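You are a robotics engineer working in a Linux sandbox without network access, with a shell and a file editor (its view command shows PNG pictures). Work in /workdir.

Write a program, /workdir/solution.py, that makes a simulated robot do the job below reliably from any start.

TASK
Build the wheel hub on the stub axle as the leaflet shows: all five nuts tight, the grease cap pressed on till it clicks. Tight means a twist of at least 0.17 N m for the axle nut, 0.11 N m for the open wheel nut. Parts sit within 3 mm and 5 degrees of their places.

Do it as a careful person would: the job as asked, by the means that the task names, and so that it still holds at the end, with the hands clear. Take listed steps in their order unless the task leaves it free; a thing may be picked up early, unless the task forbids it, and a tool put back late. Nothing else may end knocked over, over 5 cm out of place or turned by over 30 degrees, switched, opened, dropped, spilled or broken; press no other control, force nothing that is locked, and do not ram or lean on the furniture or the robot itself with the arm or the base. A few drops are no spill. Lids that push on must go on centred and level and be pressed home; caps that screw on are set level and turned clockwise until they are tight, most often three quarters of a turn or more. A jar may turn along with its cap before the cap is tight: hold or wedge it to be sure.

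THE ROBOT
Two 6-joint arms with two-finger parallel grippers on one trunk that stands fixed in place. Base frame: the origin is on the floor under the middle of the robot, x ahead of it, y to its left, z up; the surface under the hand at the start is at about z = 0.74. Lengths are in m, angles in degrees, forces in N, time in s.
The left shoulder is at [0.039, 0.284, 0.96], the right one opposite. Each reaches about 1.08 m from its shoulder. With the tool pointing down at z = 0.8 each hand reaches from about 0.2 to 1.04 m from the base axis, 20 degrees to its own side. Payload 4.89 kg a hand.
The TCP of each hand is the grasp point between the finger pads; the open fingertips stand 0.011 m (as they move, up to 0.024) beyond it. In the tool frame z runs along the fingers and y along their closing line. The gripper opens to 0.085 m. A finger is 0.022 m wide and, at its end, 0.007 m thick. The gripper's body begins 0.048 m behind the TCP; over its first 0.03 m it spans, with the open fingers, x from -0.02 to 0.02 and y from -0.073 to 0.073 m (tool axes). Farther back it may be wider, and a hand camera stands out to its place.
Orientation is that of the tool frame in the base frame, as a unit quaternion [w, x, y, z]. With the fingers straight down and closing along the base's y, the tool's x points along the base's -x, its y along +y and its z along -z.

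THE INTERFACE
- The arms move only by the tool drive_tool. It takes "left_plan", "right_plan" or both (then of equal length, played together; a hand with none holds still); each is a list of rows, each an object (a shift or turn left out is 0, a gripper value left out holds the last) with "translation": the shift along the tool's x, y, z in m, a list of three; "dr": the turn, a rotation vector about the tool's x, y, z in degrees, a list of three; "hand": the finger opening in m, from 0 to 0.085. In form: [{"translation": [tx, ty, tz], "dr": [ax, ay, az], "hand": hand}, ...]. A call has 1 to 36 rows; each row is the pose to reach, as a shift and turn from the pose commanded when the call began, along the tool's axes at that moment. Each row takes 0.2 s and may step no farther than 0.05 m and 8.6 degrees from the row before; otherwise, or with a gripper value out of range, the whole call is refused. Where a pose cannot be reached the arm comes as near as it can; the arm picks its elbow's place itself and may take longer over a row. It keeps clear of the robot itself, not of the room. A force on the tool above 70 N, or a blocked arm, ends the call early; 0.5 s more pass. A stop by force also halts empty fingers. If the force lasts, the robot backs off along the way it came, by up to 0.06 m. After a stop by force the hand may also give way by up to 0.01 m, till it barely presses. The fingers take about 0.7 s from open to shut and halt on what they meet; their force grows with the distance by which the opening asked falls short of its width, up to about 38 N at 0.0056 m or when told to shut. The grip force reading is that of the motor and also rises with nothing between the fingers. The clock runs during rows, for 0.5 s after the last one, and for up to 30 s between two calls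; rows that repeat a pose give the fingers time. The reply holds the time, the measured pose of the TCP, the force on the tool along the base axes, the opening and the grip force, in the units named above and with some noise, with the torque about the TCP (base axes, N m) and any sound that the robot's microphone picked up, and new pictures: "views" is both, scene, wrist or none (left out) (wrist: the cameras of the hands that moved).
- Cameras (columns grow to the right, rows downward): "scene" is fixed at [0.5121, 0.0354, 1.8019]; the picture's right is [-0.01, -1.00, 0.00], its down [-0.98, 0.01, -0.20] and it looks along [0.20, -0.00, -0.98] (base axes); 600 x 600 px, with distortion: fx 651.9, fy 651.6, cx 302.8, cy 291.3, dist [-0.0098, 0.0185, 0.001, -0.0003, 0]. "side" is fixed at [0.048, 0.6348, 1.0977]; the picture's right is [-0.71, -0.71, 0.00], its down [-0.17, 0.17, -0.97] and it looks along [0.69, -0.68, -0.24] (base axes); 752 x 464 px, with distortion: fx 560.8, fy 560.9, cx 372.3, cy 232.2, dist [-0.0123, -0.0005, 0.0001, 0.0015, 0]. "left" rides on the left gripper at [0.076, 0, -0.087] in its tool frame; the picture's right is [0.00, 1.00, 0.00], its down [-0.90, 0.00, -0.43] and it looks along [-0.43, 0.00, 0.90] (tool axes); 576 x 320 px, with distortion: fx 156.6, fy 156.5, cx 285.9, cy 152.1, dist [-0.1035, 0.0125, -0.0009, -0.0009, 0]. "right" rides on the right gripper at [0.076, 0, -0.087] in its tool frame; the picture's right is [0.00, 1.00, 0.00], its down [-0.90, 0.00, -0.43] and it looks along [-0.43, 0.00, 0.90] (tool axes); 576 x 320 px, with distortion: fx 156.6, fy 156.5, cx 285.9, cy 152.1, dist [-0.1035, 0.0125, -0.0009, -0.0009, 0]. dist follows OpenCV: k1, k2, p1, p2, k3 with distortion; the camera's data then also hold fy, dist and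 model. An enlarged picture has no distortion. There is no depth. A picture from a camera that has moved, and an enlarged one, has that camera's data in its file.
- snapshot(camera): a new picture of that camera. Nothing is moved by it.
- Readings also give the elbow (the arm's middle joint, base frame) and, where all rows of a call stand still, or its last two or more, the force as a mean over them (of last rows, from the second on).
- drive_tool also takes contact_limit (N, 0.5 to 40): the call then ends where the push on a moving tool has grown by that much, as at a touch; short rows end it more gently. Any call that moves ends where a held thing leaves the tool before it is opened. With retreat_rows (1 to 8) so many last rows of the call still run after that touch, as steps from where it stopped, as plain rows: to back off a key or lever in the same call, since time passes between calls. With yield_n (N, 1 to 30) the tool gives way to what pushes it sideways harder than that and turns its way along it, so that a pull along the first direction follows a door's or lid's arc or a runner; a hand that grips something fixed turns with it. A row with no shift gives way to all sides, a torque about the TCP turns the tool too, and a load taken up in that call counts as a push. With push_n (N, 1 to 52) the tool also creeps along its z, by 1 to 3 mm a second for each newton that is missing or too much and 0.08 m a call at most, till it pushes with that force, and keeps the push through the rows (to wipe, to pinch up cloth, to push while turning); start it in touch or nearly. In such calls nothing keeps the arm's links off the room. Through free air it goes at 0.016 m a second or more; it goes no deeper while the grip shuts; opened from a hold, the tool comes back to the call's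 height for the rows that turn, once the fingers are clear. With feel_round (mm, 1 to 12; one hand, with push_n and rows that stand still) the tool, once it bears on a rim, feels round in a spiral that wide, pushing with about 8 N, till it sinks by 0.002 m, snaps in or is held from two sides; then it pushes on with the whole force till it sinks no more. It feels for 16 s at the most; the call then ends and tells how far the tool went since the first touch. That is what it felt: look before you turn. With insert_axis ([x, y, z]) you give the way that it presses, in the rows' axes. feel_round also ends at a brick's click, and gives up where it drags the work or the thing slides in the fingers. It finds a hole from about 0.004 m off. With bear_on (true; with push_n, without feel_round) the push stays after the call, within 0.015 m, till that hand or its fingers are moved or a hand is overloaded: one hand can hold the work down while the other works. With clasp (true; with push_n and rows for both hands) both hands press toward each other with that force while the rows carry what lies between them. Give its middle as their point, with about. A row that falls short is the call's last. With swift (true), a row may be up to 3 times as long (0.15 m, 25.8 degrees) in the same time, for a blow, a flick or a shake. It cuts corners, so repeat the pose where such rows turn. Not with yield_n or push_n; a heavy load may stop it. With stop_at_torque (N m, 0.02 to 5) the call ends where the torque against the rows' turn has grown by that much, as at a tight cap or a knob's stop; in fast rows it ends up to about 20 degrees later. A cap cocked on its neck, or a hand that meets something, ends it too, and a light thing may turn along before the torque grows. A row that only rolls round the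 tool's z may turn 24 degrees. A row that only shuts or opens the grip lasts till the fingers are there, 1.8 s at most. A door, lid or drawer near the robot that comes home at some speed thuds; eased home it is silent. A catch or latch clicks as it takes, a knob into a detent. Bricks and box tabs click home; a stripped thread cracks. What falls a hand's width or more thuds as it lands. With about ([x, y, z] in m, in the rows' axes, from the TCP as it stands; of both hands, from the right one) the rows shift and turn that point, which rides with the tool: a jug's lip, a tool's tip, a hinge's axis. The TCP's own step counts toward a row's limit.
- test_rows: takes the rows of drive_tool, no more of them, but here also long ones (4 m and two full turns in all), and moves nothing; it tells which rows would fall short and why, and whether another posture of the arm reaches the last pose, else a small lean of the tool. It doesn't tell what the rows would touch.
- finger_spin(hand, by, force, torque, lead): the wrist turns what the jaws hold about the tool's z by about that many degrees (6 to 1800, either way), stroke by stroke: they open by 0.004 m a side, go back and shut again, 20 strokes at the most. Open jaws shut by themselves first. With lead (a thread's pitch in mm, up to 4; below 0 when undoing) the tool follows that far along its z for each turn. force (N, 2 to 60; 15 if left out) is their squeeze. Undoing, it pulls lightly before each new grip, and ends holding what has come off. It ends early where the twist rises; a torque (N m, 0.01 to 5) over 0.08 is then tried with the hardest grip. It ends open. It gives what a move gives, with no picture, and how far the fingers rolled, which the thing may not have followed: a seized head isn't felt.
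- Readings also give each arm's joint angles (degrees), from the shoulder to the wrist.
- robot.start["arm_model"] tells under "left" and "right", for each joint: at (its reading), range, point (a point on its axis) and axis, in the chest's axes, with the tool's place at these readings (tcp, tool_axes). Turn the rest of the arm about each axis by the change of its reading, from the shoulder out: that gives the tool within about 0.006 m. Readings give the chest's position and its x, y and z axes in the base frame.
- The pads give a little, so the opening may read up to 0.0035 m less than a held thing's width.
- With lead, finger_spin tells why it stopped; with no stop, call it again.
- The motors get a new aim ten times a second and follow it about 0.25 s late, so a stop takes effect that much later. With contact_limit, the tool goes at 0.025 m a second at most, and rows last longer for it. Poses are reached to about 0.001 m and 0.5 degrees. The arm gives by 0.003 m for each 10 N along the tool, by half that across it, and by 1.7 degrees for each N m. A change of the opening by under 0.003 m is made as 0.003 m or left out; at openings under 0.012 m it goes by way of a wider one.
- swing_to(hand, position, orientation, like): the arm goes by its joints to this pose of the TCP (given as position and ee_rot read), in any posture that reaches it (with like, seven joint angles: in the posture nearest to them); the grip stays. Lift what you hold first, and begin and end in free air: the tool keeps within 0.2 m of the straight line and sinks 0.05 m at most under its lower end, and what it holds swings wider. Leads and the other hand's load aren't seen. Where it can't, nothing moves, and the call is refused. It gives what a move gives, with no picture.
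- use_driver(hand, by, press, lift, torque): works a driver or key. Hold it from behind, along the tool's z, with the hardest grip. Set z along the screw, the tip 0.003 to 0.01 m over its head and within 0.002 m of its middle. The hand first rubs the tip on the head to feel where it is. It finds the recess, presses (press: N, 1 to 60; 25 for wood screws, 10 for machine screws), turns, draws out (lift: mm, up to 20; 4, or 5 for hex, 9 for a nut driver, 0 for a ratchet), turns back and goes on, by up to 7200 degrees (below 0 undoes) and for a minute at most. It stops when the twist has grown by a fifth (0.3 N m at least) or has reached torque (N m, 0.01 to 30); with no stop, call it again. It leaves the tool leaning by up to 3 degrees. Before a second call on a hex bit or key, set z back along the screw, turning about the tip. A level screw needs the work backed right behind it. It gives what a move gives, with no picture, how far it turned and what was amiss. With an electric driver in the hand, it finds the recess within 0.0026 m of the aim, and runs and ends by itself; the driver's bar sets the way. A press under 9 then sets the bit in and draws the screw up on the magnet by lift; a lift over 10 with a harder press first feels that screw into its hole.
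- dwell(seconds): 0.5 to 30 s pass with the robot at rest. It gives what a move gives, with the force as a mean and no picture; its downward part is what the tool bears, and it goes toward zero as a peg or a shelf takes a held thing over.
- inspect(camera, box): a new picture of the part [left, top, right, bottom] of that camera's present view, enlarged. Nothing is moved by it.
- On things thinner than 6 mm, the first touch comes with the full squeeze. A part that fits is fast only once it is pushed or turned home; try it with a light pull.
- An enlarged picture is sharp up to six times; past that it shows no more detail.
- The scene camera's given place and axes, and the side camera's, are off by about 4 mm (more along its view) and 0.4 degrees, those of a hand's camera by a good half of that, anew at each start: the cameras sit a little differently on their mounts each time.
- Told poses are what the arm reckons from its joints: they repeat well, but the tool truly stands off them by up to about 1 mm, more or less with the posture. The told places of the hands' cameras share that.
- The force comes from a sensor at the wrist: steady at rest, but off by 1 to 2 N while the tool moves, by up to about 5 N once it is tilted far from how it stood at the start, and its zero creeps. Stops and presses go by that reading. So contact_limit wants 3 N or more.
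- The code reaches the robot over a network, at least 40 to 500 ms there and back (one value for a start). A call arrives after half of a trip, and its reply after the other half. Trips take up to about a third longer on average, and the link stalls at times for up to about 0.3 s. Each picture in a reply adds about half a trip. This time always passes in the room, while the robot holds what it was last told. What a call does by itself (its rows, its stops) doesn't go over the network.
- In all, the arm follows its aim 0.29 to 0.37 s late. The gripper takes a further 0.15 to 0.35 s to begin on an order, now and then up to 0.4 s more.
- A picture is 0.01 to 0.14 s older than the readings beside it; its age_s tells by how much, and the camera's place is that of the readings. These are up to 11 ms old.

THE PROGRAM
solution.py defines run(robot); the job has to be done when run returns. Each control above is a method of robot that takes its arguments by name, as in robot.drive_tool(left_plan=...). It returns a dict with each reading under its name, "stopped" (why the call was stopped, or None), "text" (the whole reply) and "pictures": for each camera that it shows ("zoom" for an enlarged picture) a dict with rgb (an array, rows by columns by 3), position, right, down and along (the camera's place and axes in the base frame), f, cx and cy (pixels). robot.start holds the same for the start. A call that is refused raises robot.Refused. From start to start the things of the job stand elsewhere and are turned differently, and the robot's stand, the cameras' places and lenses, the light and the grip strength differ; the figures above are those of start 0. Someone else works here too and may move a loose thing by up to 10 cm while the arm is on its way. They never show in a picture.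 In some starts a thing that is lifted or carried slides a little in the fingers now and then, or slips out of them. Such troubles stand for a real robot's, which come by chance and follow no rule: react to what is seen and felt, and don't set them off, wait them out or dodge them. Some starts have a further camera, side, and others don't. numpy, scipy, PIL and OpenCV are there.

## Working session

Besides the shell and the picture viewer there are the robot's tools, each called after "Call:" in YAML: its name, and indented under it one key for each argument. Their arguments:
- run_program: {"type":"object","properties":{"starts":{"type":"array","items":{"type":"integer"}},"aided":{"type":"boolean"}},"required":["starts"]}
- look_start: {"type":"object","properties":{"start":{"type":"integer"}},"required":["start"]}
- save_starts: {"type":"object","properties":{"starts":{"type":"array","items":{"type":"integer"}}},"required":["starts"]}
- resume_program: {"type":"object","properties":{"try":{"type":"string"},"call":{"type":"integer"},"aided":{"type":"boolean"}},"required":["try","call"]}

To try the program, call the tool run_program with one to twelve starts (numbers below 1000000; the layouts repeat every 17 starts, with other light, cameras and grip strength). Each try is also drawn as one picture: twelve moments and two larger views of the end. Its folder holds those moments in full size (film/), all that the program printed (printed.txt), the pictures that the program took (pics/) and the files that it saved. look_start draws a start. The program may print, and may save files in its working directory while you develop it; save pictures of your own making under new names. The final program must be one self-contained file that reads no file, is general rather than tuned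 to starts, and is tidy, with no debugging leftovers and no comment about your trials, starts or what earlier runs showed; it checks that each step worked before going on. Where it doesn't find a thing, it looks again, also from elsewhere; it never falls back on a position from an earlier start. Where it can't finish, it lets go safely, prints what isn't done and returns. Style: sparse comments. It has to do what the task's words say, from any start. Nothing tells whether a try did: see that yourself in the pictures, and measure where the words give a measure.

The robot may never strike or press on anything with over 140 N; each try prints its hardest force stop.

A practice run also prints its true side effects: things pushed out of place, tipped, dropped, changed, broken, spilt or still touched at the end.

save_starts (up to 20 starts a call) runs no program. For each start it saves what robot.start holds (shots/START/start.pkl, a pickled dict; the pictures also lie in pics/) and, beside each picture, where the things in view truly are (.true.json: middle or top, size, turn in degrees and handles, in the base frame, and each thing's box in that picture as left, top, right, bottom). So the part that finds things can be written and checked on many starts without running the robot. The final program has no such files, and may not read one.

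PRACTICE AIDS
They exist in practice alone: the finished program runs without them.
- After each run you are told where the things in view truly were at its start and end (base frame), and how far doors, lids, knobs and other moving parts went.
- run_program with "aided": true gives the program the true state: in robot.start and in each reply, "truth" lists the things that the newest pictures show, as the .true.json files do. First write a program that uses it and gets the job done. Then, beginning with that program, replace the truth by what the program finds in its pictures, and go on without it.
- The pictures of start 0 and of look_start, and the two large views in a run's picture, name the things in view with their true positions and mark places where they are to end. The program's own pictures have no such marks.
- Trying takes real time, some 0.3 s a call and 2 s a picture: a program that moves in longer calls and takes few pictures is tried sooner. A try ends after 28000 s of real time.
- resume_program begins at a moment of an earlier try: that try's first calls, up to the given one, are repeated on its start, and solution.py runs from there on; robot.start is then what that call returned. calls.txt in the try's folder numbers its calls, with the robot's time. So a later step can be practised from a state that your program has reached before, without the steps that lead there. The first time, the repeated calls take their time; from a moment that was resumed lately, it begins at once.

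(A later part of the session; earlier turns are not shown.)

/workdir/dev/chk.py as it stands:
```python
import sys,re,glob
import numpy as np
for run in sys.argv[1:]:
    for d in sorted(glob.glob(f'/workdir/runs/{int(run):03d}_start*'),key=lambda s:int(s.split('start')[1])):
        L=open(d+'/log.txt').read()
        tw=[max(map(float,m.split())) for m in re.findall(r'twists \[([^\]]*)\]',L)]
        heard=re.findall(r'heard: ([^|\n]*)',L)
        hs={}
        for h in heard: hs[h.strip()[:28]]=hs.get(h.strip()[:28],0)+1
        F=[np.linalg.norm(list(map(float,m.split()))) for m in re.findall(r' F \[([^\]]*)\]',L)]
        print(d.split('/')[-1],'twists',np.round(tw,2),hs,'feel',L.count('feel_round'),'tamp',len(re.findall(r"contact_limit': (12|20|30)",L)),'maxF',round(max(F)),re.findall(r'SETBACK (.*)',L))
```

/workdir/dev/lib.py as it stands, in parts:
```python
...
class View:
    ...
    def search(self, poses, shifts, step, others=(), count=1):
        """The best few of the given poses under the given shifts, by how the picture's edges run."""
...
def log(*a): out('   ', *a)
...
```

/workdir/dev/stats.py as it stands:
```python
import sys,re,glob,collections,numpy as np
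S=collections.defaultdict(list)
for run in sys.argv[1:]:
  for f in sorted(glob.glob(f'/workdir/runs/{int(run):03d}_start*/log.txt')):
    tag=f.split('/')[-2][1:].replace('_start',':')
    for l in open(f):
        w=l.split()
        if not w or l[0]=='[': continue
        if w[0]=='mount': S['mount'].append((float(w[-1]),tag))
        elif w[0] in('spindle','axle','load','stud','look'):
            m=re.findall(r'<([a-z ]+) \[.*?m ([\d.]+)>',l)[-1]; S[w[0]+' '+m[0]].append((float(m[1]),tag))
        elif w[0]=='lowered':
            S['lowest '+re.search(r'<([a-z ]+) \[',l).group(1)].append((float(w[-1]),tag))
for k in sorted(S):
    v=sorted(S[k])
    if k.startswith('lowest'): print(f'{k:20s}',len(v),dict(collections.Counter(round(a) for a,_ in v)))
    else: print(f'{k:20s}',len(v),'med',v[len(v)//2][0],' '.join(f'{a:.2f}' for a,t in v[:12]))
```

```bash
cd /workdir; python3 dev/chk.py 21; python3 dev/stats.py 21; grep -h 'mount' runs/021_start56/log.txt; grep -B22 -A26 'SETBACK the washer' runs/021_start73/log.txt | grep -v stock | cut -c1-240; grep -B8 -A14 'SETBACK the wheel nut is no' runs/021_start73/log.txt | cut -c1-300
```

```text
021_start56 twists [0.3  0.35 0.37 0.32 0.38] {'snap': 1} feel 0 tamp 1 maxF 13 []
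021_start60 twists [0.29 0.36 0.33 0.32 0.32] {'snap': 1} feel 0 tamp 0 maxF 24 []
021_start65 twists [0.3  0.31 0.35 0.36 0.34 0.31] {'snap': 1} feel 0 tamp 0 maxF 24 []
021_start66 twists [0.3  0.33 0.34 0.37 0.38] {'snap': 1} feel 0 tamp 1 maxF 24 []
021_start67 twists [0.29 0.29 0.31 0.42 0.39 0.4 ] {'snap': 1} feel 0 tamp 1 maxF 24 []
021_start68 twists [0.26 0.31 0.33 0.4  0.33 0.39] {'snap': 1} feel 0 tamp 0 maxF 24 ['the fingers did not close squarely on the spacer']
021_start69 twists [0.29 0.31 0.34 0.4  0.32 0.38] {'snap': 1} feel 1 tamp 1 maxF 24 ['the spacer is not where it was seen']
021_start70 twists [0.28 0.32 0.38 0.31 0.38] {'snap': 1} feel 1 tamp 1 maxF 34 []
021_start71 twists [0.33 0.35 0.35 0.38 0.27 0.39] {'snap': 1} feel 1 tamp 1 maxF 24 []
021_start72 twists [0.33 0.4  0.33 0.32 0.31] {'snap': 1} feel 0 tamp 0 maxF 23 ['the bearing is not where it was seen']
021_start73 twists [0.29 0.26 0.3  0.28 0.36] {'snap': 1} feel 0 tamp 3 maxF 24 ['the bearing is not where it was seen', 'the washer is not in its seat', 'the wheel nut is no longer on its thread']
021_start74 twists [0.26 0.38 0.31 0.35 0.37] {'snap': 1} feel 0 tamp 1 maxF 14 ['the bearing is not where it was seen', 'the bearing slipped out of the fingers', 'the wheel nut slipped out of the fingers']
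axle stub axle       24 med 0.97 0.91 0.91 0.92 0.92 0.93 0.93 0.94 0.94 0.95 0.95 0.96 0.96
load axle nut        12 med 0.99 0.96 0.96 0.96 0.98 0.98 0.98 0.99 0.99 0.99 0.99 1.00 1.00
load bearing         24 med 0.97 0.90 0.94 0.94 0.94 0.95 0.95 0.95 0.96 0.96 0.97 0.97 0.97
load grease cap      13 med 0.85 0.76 0.76 0.82 0.83 0.83 0.84 0.85 0.86 0.88 0.89 0.89 0.90
load hub             12 med 0.87 0.82 0.82 0.83 0.84 0.84 0.85 0.87 0.87 0.87 0.89 0.89 0.90
load spacer          12 med 0.95 0.90 0.91 0.91 0.92 0.93 0.93 0.95 0.95 0.95 0.95 0.97 0.97
load washer          12 med 0.94 0.87 0.91 0.92 0.92 0.93 0.94 0.94 0.95 0.96 0.96 0.98 0.98
load wheel nut       48 med 0.99 0.81 0.87 0.91 0.92 0.94 0.94 0.94 0.95 0.95 0.95 0.96 0.96
look axle nut        20 med 0.98 0.92 0.95 0.96 0.96 0.96 0.96 0.96 0.97 0.97 0.98 0.98 0.98
look bearing         35 med 0.95 0.07 0.08 0.13 0.85 0.89 0.90 0.90 0.91 0.91 0.93 0.93 0.94
look grease cap      21 med 0.89 0.86 0.86 0.86 0.87 0.87 0.88 0.88 0.88 0.88 0.88 0.89 0.89
look hub             12 med 0.88 0.84 0.84 0.85 0.85 0.86 0.87 0.88 0.89 0.89 0.89 0.89 0.92
look spacer          17 med 0.95 0.43 0.88 0.91 0.92 0.93 0.93 0.94 0.94 0.95 0.95 0.97 0.97
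look washer          16 med 0.97 0.87 0.89 0.89 0.96 0.97 0.97 0.97 0.97 0.97 0.98 0.98 0.98
look wheel nut       85 med 0.95 0.83 0.85 0.86 0.87 0.87 0.87 0.87 0.87 0.87 0.88 0.89 0.90
lowest axle nut      12 {103: 8, 104: 4}
lowest bearing       25 {40: 12, 71: 1, 86: 11, 87: 1}
lowest grease cap    12 {86: 7, 87: 5}
lowest hub           12 {41: 12}
lowest spacer        12 {54: 8, 55: 3, 66: 1}
lowest washer        12 {93: 5, 94: 2, 95: 2, 96: 2, 97: 1}
lowest wheel nut     50 {72: 1, 73: 44, 74: 3, 84: 2}
mount                29 med 1.0 0.76 0.84 0.90 0.90 0.91 0.96 0.96 0.97 0.99 0.99 0.99 0.99
spindle axle nut     41 med 0.94 0.82 0.85 0.89 0.90 0.91 0.91 0.91 0.92 0.92 0.92 0.92 0.93
spindle bearing      40 med 0.91 0.22 0.26 0.26 0.27 0.44 0.45 0.47 0.51 0.63 0.76 0.77 0.83
spindle grease cap   12 med 0.95 0.92 0.93 0.94 0.94 0.94 0.95 0.95 0.95 0.95 0.95 0.96 0.96
spindle hub          12 med 0.86 0.78 0.83 0.85 0.85 0.86 0.86 0.86 0.87 0.88 0.88 0.89 0.90
spindle spacer       16 med 0.94 0.49 0.52 0.53 0.60 0.88 0.92 0.93 0.93 0.94 0.94 0.95 0.96
spindle washer       17 med 0.92 0.80 0.88 0.90 0.90 0.91 0.91 0.91 0.92 0.92 0.92 0.92 0.93
spindle wheel nut    148 med 0.94 0.25 0.30 0.36 0.72 0.76 0.76 0.79 0.80 0.80 0.82 0.83 0.83
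stud stud            48 med 0.97 0.86 0.89 0.91 0.93 0.93 0.93 0.94 0.94 0.94 0.95 0.95 0.95
    mount left [1.65 2.45 0.65] [ 0.13  0.05 -0.16] 1.0
    mount right [0. 0. 0.] [0. 0. 0.] 0.7586206896551724
    mount right [-0.04 -2.83 -1.03] [-0.02  0.04 -0.  ] 1.0
[156] 304.1 L drive_ n1 h47  [720.6 150.2 854. ] yaw -12.1 [-0.5  0. ] F [ 0.2 -0.  -0.4] T [-0.01 -0.01 -0.01] w 46.8 g 0.0 
[157] 305.9 L drive_ n5   [720.6 149.9 903.5] yaw -12.1 [-0.5  0. ] F [-0.2 -0.5 -1.4] T [ 0.07 -0.04 -0.02] w 46.8 g 0.1 
[158] 307.2 L drive_ n2 h85  [720.7 149.8 904.2] yaw -12.1 [ 0.1 -0.1] F [-0.4 -0.3 -1.6] T [ 0.04 -0.06 -0.03] w 84.9 g 0.2 
    spindle <washer [719.9 150.  830.3] yaw 2.2 lean [-0. -0.] m 0.90> off [-0.67  0.17  1.94]
[160] 309.9 L drive_ n6 h24  [720.2 149.9 886.7] yaw 22.3 [-0.3 -0.1] F [ 0.  -0.1 -0.9] T [ 0.01  0.   -0.02] w 23.7 g 0.1 
[161] 311.8 L drive_ n5  {'contact_limit': 8} [720.7 149.6 868. ] yaw 22.7 [0.2 0. ] F [-0.1  0.1  0.9] T [-0.02  0.   -0.01] w 23.7 g 0.0 
[162] 314.9 L drive_ n11  {'contact_limit': 12} [720.9 149.3 856.9] yaw 22.3 [0.1 0. ] F [ 0.3 -0.1  0.3] T [-0.01  0.04 -0.01] w 23.7 g 0.7 stopped in row 11 (left hand): CONTACT
[163] 316.6 L drive_ n4   [720.5 149.2 887.6] yaw 22.3 [ 0.1 -0.1] F [ 0.1 -0.3 -0.3] T [ 0.05 -0.01 -0.02] w 23.7 g 0.0 
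[164] 318.7 L drive_ n6 h85  [720.7 149.4 903.5] yaw -11.8 [-0.  -0.2] F [ 0.  -0.4 -0.6] T [ 0.07  0.   -0.02] w 85.2 g 0.0 
    spindle <washer [719.8 149.7 830.3] yaw 1.9 lean [-0.  0.] m 0.90> off [-0.72 -0.11  1.96]
[166] 322.0 L drive_ n9 h24  [721.3 150.2 886.6] yaw -75.8 [-0.1  0.1] F [ 0.1 -0.3 -0.1] T [ 0.03  0.02 -0.01] w 24.3 g 0.1 
[167] 323.9 L drive_ n5  {'contact_limit': 8} [720.3 149.9 867.3] yaw -75.7 [-0.1  0.1] F [-0.1 -0.5 -0.2] T [ 0.06 -0.03 -0.01] w 24.3 g 0.1 
[168] 326.8 L drive_ n10  {'contact_limit': 20} [720.8 149.7 856.3] yaw -75.7 [-0.1  0.1] F [-2.6  1.5 14. ] T [ 0.01  0.21 -0.01] w 24.9 g 0.8 
[169] 328.5 L drive_ n4   [720.4 150.2 880.9] yaw -75.7 [-0.1  0.1] F [ 0.1 -1.4 -0.4] T [ 0.19 -0.01 -0.02] w 24.3 g 0.1 
[170] 331.2 L drive_ n9 h85  [720.9 150.  904.5] yaw -12.2 [-0.  -0.2] F [ 0.1  0.1 -0.9] T [-0.01  0.   -0.02] w 85.2 g 0.1 
    spindle <washer [719.8 149.6 830.5] yaw 3.0 lean [0.  0.1] m 0.92> off [-0.67 -0.21  2.15]
[172] 335.0 L drive_ n12 h24  [720.4 149.7 887.5] yaw -97.5 [-0.  -0.2] F [-0.8  0.7 -0.5] T [-0.1  -0.13  0.  ] w 24.3 g 0.1 
[173] 336.9 L drive_ n5  {'contact_limit': 8} [720.5 149.4 868. ] yaw -97.5 [-0.  -0.2] F [ 0.2  0.  -0.8] T [0.01 0.01 0.  ] w 24.3 g 0.0 
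[174] 339.9 L drive_ n11  {'contact_limit': 30} [721.2 149.5 856.6] yaw -97.5 [-0.1 -0.1] F [-2.1 -1.1 13.7] T [0.   0.15 0.01] w 24.9 g 1.0 
[175] 341.7 L drive_ n4   [720.5 150.2 880.6] yaw -97.5 [-0.  -0.2] F [-0.2  0.1  0.3] T [-0.02 -0.02 -0.02] w 24.3 g 0.1 
[176] 345.0 L drive_ n12 h85  [721.  149.5 904. ] yaw -11.9 [0.3 0.2] F [-0.9 -0.3 -0.5] T [ 0.04 -0.13 -0.04] w 85.2 g 0.0 
    spindle <washer [719.9 149.8 830.6] yaw 3.0 lean [-0.  0.] m 0.91> off [-0.64 -0.08  2.22]
    SETBACK the washer is not in its seat
[178] 349.6 L drive_ n16 h85  [ 319.4  547.7 1002. ] yaw 0.0 [0.2 0.3] F [ 0.  -0.3  0. ] T [ 0.04 -0.03  0.  ] w 85.2 g 0.1 
[196] 372.4 L drive_ n16 h85  [722.2 150.9 905.8] yaw -11.8 [ 0.1 -0.4] F [-0.9  0.1 -0.6] T [-0.02 -0.13 -0.02] w 85.2 g 0.2 
    spindle <washer [720.5 149.2 829.3] yaw 0.0 lean [-0.  -0.1] m 0.91> off [-0.06 -0.62  0.98]
[198] 374.2 L drive_ n2 h85  [720.2 150.1 906. ] yaw -11.8 [-0.2  0.1] F [-0.9  0.  -0.6] T [ 0.01 -0.14  0.  ] w 85.2 g 0.1 
[199] 375.5 L drive_ n2  {'contact_limit': 8} [720.4 150.2 903.9] yaw -11.8 [-0.2  0.1] F [-1.  -0.1 -0.1] T [ 0.   -0.16 -0.01] w 85.2 g 0.0 
    spindle <washer [720.3 149.8 829.1] yaw 0.1 lean [-0.1 -0.2] m 0.92> off [-0.22 -0.05  0.7 ]
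    ===== axle nut
    grip <tool [920.9   7.2 767.6] yaw -161.3 lean [  5.8 -17.1] m 0.00> room 16.0
[201] 380.2 L drive_ n16 h85  [320.3 550.8 999.8] yaw -0.3 [-0.2  0.2] F [ 0.1 -0.9 -0.5] T [0.13 0.   0.  ] w 85.2 g 0.1 
[202] 386.4 R drive_ n22 h37  [921.6   6.9 889.8] yaw 18.6 [  5.9 -17. ] F [ 0.2 -0.5 -0.8] T [0.06 0.02 0.02] w 37.5 g 0.1 
[203] 391.5 R drive_ n17  {'contact_limit': 8} [921.4   7.1 811.3] yaw 18.6 [  5.9 -17. ] F [ 0.   0.5 -0.7] T [-0.06  0.    0.  ] w 37.5 g 0.0 
    look <axle nut [925.    8.6 738.4] yaw -11.3 lean [-0. -0.] m 0.95> -> <axle nut [924.9   9.9 741.3] yaw -10.5 lean [ 0. -0.] m 0.96> [0.96]
[205] 393.3 R drive_ n2 h37 {'contact_limit': 8} [921.    7.7 814.5] yaw 19.7 [  5.8 -17. ] F [-0.4 -0.2 -1.6] T [ 0.04 -0.11 -0.01] w 37.5 g 0.0 
[206] 396.2 R drive_ n10  {'contact_limit': 8} [920.9   8.  770.5] yaw 19.7 [  5.8 -17. ] F [0.3 0.4 0.1] T [-0.07  0.07 -0.02] w 37.5 g 0.0 
[207] 397.9 R drive_ n1 h0  [920.9   8.1 770.7] yaw 19.6 [  5.7 -17. ] F [0.1 0.2 0.2] T [-0.02  0.06  0.  ] w 24.0 g 21.6 
[208] 399.1 R drive_ n1   [920.9   8.1 770.6] yaw 19.6 [  5.7 -17. ] F [0.1 0.2 0.4] T [-0.03  0.04 -0.01] w 24.0 g 21.7 
[209] 401.1 R drive_ n5   [921.3   8.2 817.5] yaw 19.6 [  5.7 -17. ] F [-0.2  0.2 -1.5] T [-0.01 -0.06 -0.01] w 24.0 g 21.6 
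[210] 402.8 R drive_ n4   [820.8  12.8 817.6] yaw 19.6 [  5.7 -17. ] F [ 1.2  0.3 -0.8] T [-0.04  0.15  0.01] w 24.0 g 22.1 
[211] 404.5 R drive_ n4  {'contact_limit': 8} [820.8  12.7 802.9] yaw 20.2 [  5.9 -16.9] F [ 0.2  0.2 -0.4] T [-0.04  0.04  0.  ] w 24.0 g 21.7 
[212] 407.5 R drive_ n13  {'contact_limit': 5} [821.3  12.4 770.4] yaw 20.2 [  5.9 -16.9] F [ 0.3  0.3 -0.3] T [-0.03 -0.04  0.  ] w 24.0 g 21.8 stopped in row 11 (right hand): CONTACT
[213] 408.9 R drive_ n1 h37  [821.3  12.4 770.4] yaw 20.2 [  5.9 -16.9] F [ 0.1  0.  -1.1] T [-0.03 -0.07 -0.01] w 37.2 g 0.0 
    grip <tool [825.5  13.8 766.3] yaw 140.1 lean [ 0. -0.] m 0.00> room 16.0
[214] 411.6 R drive_ n9   [820.3  12.8 890.1] yaw 20.2 [  5.9 -16.9] F [ 0.   0.6 -0.3] T [-0.09  0.   -0.02] w 37.2 g 0.1 
[215] 416.7 R drive_ n21 h85  [ 317.3 -548.   999.3] yaw -0.0 [-0.1 -0.3] F [ 0.6  0.9 -0.2] T [-0.13  0.08  0.  ] w 85.2 g 0.0 
[216] 421.8 L drive_ n20 h37  [823.5  12.2 887. ] yaw -40.0 [-0.2  0.2] F [-0.5 -0.6  0. ] T [ 0.05 -0.07  0.  ] w 37.2 g 0.1 
[442] 1516.9 L finger   {'hand': 'left', 'by': 1800, 'lead': 1.5, 'torque': 0.17600000000000002} [685.6  90.  840.6] yaw -168.4 [0.7 0.1] F [-0.1 -0.8  0.2] T [ 0.07  0.04 -0.01] w 29.7 g 0.2 fingers rolled: 1130.0 | strokes: 7
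    spindle <wheel nut [684.6  89.9 806.5] yaw -17.7 lean [-0.2 -0.5] m 0.91> off [-1.74 -0.72  4.13]
[444] 1520.3 L drive_ n9  {'contact_limit': 8} [684.7  89.9 839.7] yaw -107.8 [ 0.  -0.3] F [1.  0.2 0.1] T [-0.04  0.15  0.  ] w 29.7 g 0.2 
[445] 1581.4 L finger   {'hand': 'left', 'by': 1800, 'lead': 1.5, 'torque': 0.17600000000000002} [684.3  89.6 836.6] yaw -167.7 [-0.6  0.4] F [-0.6 -0.1  0.3] T [ 0.02 -0.09 -0.01] w 29.7 g 0.2 fingers rolled: 960.0 | strokes: 6
    spindle <wheel nut [684.3  89.3 802.5] yaw -17.1 lean [-0.3 -0.1] m 0.94> off [-0.26 -0.6   0.16]
[447] 1583.4 L drive_ n2  {'contact_limit': 8} [684.2  89.4 835.6] yaw -167.3 [0.1 0. ] F [ 0.1 -0.7 -0.1] T [0.09 0.02 0.  ] w 29.1 g 0.1 
[448] 1617.2 L finger   {'hand': 'left', 'by': 1800, 'lead': 1.5, 'torque': 0.17600000000000002} [683.3  94.3 835.8] yaw -10.4 [ 0.4 -0.4] F [-0.1 -1.2 -0.6] T [ 0.21 -0.04  0.  ] w 29.1 g 0.1 fingers rolled: 181.0 | strokes: 4 | stopped: the twist at the wrist rose to the torque asked for
    spindle <wheel nut [680.4  93.6 800.6] yaw 14.5 lean [-1.   0.2] m 0.30> off [-3.93  4.23 -1.77]
    SETBACK the wheel nut is no longer on its thread
[450] 1619.4 L drive_ n1 h42  [683.3  94.3 835.8] yaw -10.4 [ 0.4 -0.4] F [-0.2 -1.4 -0.6] T [ 0.2  -0.08 -0.01] w 42.3 g 0.0 
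[451] 1621.3 L drive_ n5   [683.5  94.2 887.6] yaw -10.4 [ 0.4 -0.4] F [ 0.2 -1.1 -0.4] T [ 0.13  0.04 -0.01] w 42.3 g 0.2 
[452] 1625.4 L drive_ n16 h85  [ 320.5  549.8 1000.2] yaw -0.2 [-0.  -0.1] F [ 0.   0.1 -0.8] T [-0.03  0.   -0.03] w 85.2 g 0.0 
    stock peg(590,-138,738 0.93) wheel nut(557,-130,746 0.47)
    stock peg(590,-138,738 0.93) wheel nut(557,-132,746 T 0.60)
[470] 1648.1 L drive_ n16 h32  [684.9  89.6 887.1] yaw -17.5 [0.  0.2] F [-0.2 -0.8 -0.6] T [0.1 0.  0. ] w 32.1 g 0.0 
[471] 1649.7 L drive_ n3  {'contact_limit': 8} [684.7  89.6 880.1] yaw -17.5 [0.  0.1] F [-0.3 -0.6  0.1] T [ 0.08 -0.03  0.  ] w 32.1 g 0.1 
    spindle <wheel nut [676.1  95.7 802.5] yaw 21.8 lean [ 0.4 -0.2] m 0.96> off [-8.47  5.99  1.86]
[473] 1651.7 L drive_ n2   [676.3  95.9 879.4] yaw -17.5 [0.  0.1] F [-0.4 -0.5 -0.1] T [ 0.06 -0.06  0.  ] w 32.1 g 0.0 
[474] 1655.1 L drive_ n13  {'contact_limit': 8} [676.5  96.  835.9] yaw -8.4 [0.1 0.1] F [-0.7 -0.3  0.3] T [ 0.03 -0.08 -0.01] w 32.1 g 0.2 
[475] 1667.2 L finger   {'hand': 'left', 'by': 1800, 'lead': 1.5, 'torque': 0.17600000000000002} [676.8  96.8 836.3] yaw -11.3 [0.4 0.2] F [-0.4 -0.7 -0.3] T [ 0.07 -0.1   0.01] w 29.7 g 0.1 fingers rolled: 1.0 | strokes: 2 | stopped: the twist at the wrist rose to the torque asked for
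    spindle <wheel nut [674.4  97.3 802.2] yaw 18.8 lean [-0.5 -0.7] m 0.94> off [-1.75  1.54 -0.18]
[477] 1669.3 L drive_ n2  {'contact_limit': 8} [674.5  97.2 835.3] yaw -11.3 [-0.2 -0.1] F [ 0.2 -0.7  0.4] T [ 0.09  0.03 -0.01] w 29.7 g 0.0 
[478] 1670.3 L drive_ n1   [674.4  97.2 835.2] yaw -11.3 [-0.1 -0.1] F [-0.2 -0.4  0.3] T [ 0.06 -0.01 -0.01] w 29.7 g 0.0 
```

```bash
cd /workdir && python3 - <<'E'
import re,glob,collections,numpy as np
S=collections.defaultdict(list)
for f in sorted(glob.glob('runs/018_*/log.txt')+glob.glob('runs/02*/log.txt')):
    last=None; step=None; lev=None
    for l in open(f):
        if l.startswith('    axle <'): lev=float(re.search(r'\[(.*?)\]',l).group(1).split()[2])
        if 'spindle' in l: last=l
        if '=====' in l:
            if last and step and 'room' not in step:
                off=list(map(float,re.search(r'off \[(.*?)\]',last).group(1).split())); S[re.sub(r' \d','',step)].append((off[2],lev))
            step=l.split('===== ')[1].strip(); last=None
for k,v in S.items():
    v=np.array(v); print(f'{k:15s} n{len(v)} off mean {v[:,0].mean():.2f} sd {v[:,0].std():.2f} min {v[:,0].min():.2f} max {v[:,0].max():.2f}   abs sd {(v.sum(1)).std():.2f} lev {v[:,1].mean():.1f} sd {v[:,1].std():.2f}')
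E
grep -H -B3 -A6 -E 'spindle <bearing.* m 0\.(63|76|77)' runs/021_*/log.txt | sed 's/runs.021_//; s/.log.txt//' | cut -c1-210; grep -H -E 'spindle <spacer.* m 0\.[456]' runs/021_*/log.txt | cut -c1-200
```

```text
inner bearing   n36 off mean 0.03 sd 0.40 min -0.62 max 1.14   abs sd 0.61 lev 739.2 sd 0.48
spacer          n36 off mean 0.54 sd 0.65 min -1.39 max 1.60   abs sd 0.79 lev 739.2 sd 0.48
hub             n36 off mean 0.63 sd 0.16 min 0.34 max 1.09   abs sd 0.51 lev 739.2 sd 0.48
outer bearing   n35 off mean -0.06 sd 0.27 min -0.78 max 0.51   abs sd 0.54 lev 739.2 sd 0.48
washer          n35 off mean 0.77 sd 0.19 min 0.35 max 1.28   abs sd 0.53 lev 739.2 sd 0.48
axle nut        n35 off mean 0.26 sd 0.37 min -0.80 max 1.02   abs sd 0.64 lev 739.2 sd 0.48
grease cap      n35 off mean 1.14 sd 0.38 min 0.44 max 2.19   abs sd 0.66 lev 739.2 sd 0.48
wheel nut       n105 off mean 0.36 sd 0.29 min -0.47 max 1.10   abs sd 0.56 lev 739.2 sd 0.48
start65-[176] 417.5 L drive_ n1 h59  [770.5 150.5 853.5] yaw -11.4 [-0.3 -0.3] F [ 0.4 -0.4  0.5] T [0.06 0.06 0.  ] w 60.2 g 0.0 
start65-[177] 419.6 L drive_ n5   [769.8 150.5 904.5] yaw -11.4 [-0.3 -0.3] F [ 0.7 -0.6 -0.3] T [0.09 0.1  0.  ] w 60.2 g 0.1 
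start65-[178] 421.7 L drive_ n2 h85  [769.8 150.5 904.4] yaw -10.9 [-0.3  0.1] F [ 0.3 -0.4 -0.2] T [0.08 0.03 0.01] w 84.8 g 0.1 
start65:    spindle <bearing [770.2 150.7 815.2] yaw 0.0 lean [0.1 0.2] m 0.77> off [0.37 0.19 0.32]
start65-    ===== washer
start65-    grip <tool [ 654.5 -176.   778. ] yaw -170.0 lean [ 0. -0.] m 0.00> room 11.7
start65-[180] 425.9 L drive_ n10 h47  [ 654.  -176.   887.6] yaw 10.2 [0.2 0. ] F [ 0.2 -0.4  0.4] T [0.08 0.04 0.  ] w 46.7 g 0.1 
start65-[181] 430.3 L drive_ n16  {'contact_limit': 8} [ 655.  -176.   817.7] yaw 10.2 [0.2 0. ] F [0.3 0.  0.5] T [0.01 0.06 0.01] w 46.7 g 0.1 
start65-    look <washer [ 654.5 -176.   755.9] yaw 0.0 lean [0. 0.] m 1.00> -> <washer [ 655.4 -174.9  756.3] yaw -0.1 lean [-0.1 -0.2] m 0.87> [0.33, 0.85, 0.87]
start65-[183] 432.6 L drive_ n2 h47 {'contact_limit': 8} [ 656.  -175.   817.7] yaw 10.2 [0.1 0. ] F [ 0.  -0.3  0.2] T [ 0.05 -0.02  0.  ] w 46.7 g 0.1 
--
start69-[167] 321.1 L drive_ n1 h60  [821.5  99.1 853.7] yaw -14.1 [ 0.1 -0.4] F [-0.1 -0.2  0.4] T [ 0.02 -0.05 -0.01] w 59.9 g 0.1 
start69-[168] 322.8 L drive_ n5   [820.4  99.1 904.9] yaw -14.1 [ 0.1 -0.4] F [ 0.1 -0.6 -0.3] T [ 0.07  0.   -0.02] w 59.9 g 0.1 
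start69-[169] 324.6 L drive_ n2 h85  [820.5  99.1 904.9] yaw -14.0 [0.  0.2] F [ 0.1 -0.3  0.2] T [ 0.02 -0.01 -0.01] w 84.8 g 0.1 
start69:    spindle <bearing [821.7  99.  820.3] yaw -0.0 lean [2.3 2.7] m 0.76> off [1.27 0.01 5.19]
start69-[171] 327.6 L drive_ n9 h24  [820.2  99.1 888.5] yaw 49.2 [-0.1  0.3] F [-0.3 -0.3  0.2] T [ 0.03 -0.05  0.  ] w 24.1 g 0.0 
start69-[172] 329.5 L drive_ n6  {'contact_limit': 8} [820.4  98.9 867.9] yaw 49.1 [-0.1  0.3] F [0.  0.  0.5] T [-0.01 -0.02  0.  ] w 24.1 g 0.0 
start69-[173] 332.8 L drive_ n12  {'contact_limit': 12} [820.3  98.8 853.9] yaw 49.2 [-0.1  0.3] F [ 0.  -0.4  1.2] T [0.11 0.   0.  ] w 24.1 g 0.0 stopped in row 12 (left hand): CONTACT
start69-[174] 334.4 L drive_ n4   [819.9  98.8 887.6] yaw 49.1 [-0.1  0.3] F [-0.5 -0.4 -0.5] T [ 0.03 -0.07 -0.03] w 24.1 g 0.0 
start69-[175] 336.9 L drive_ n9 h85  [820.5  99.1 904.3] yaw -14.0 [-0.1 -0.1] F [ 0.  -0.1 -0.3] T [ 0.02  0.01 -0.02] w 84.8 g 0.1 
start69-    spindle <bearing [820.8  99.9 815. ] yaw -0.0 lean [-0.3 -0. ] m 0.88> off [ 0.35  0.9  -0.16]
--
start74-[243] 463.7 L drive_ n1 h59  [820.9 149.  853.5] yaw -10.4 [ 0. -0.] F [0.6 0.1 0.3] T [0.01 0.06 0.04] w 59.0 g 0.0 
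start74-[244] 465.6 L drive_ n5   [820.4 149.1 905.1] yaw -10.4 [ 0. -0.] F [ 0.7  0.4 -0.2] T [-0.05  0.13  0.02] w 59.0 g 0.1 
start74-[245] 466.9 L drive_ n2 h85  [820.4 149.1 905. ] yaw -10.4 [ 0. -0.] F [ 0.7  0.4 -0.3] T [-0.05  0.11  0.03] w 85.3 g 0.0 
start74:    spindle <bearing [822.5 150.2 823.2] yaw -1.6 lean [0.2 2.3] m 0.63> off [1.67 0.74 7.91]
start74-[247] 470.2 L drive_ n9 h85  [820.5 149.3 904.3] yaw 49.5 [ 0. -0.] F [0.1 0.2 0. ] T [-0.02 -0.01  0.02] w 85.3 g 0.2 
start74-    spindle <bearing [821.6 151.3 820.6] yaw -0.1 lean [-1.6  5.8] m 0.83> off [0.81 1.79 5.3 ]
start74-[249] 475.1 L drive_ n17 h24  [820.3 149.3 888.5] yaw -74.6 [0.1 0.1] F [ 0.5 -0.1  0.3] T [0.02 0.07 0.05] w 24.5 g 0.1 
start74-[250] 477.0 L drive_ n5  {'contact_limit': 8} [820.5 149.1 868.5] yaw -74.5 [0.1 0.1] F [ 0.3 -0.3  0.9] T [0.05 0.04 0.05] w 24.5 g 0.1 
start74-[251] 480.4 L drive_ n12  {'contact_limit': 12} [820.6 149.1 854.1] yaw -74.5 [0.1 0.1] F [ 0.  -0.3  1.5] T [0.06 0.01 0.01] w 24.5 g 0.1 stopped in row 12 (left hand): CONTACT
start74-[252] 482.1 L drive_ n4   [820.9 149.2 887.7] yaw -74.5 [0.1 0.1] F [ 0.7 -0.2 -0.7] T [0.03 0.09 0.04] w 24.5 g 0.1 
runs/021_start68/log.txt:    spindle <spacer [720.4  99.8 793.3] yaw -0.1 lean [ 0.6 -1. ] m 0.49> off [-0.38 -0.17  0.35]
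runs/021_start68/log.txt:    spindle <spacer [719.9 100.1 794.4] yaw 0.0 lean [-0.9  0.9] m 0.60> off [-0.91  0.15  1.35]
runs/021_start69/log.txt:    spindle <spacer [820.5  99.7 792.9] yaw 0.0 lean [-0.2  0.1] m 0.52> off [ 0.04  0.71 -0.2 ]
runs/021_start69/log.txt:    spindle <spacer [820.4 100.2 794. ] yaw 0.0 lean [ 0.6 -0.2] m 0.53> off [-0.04  1.25  0.85]
```

```bash
cd /workdir && ls && wc -l src/*.py
```

```text
dev
pics
runs
shots
solution.py
src
src_old1
src_old2
src_old3
src_old4
src_old5
start0
  287 src/a_shapes.py
  229 src/b_vision.py
  203 src/c_hand.py
  222 src/d_bench.py
   40 src/dbg.py
  267 src/e_job.py
  246 src/f_build.py
 1494 total
```

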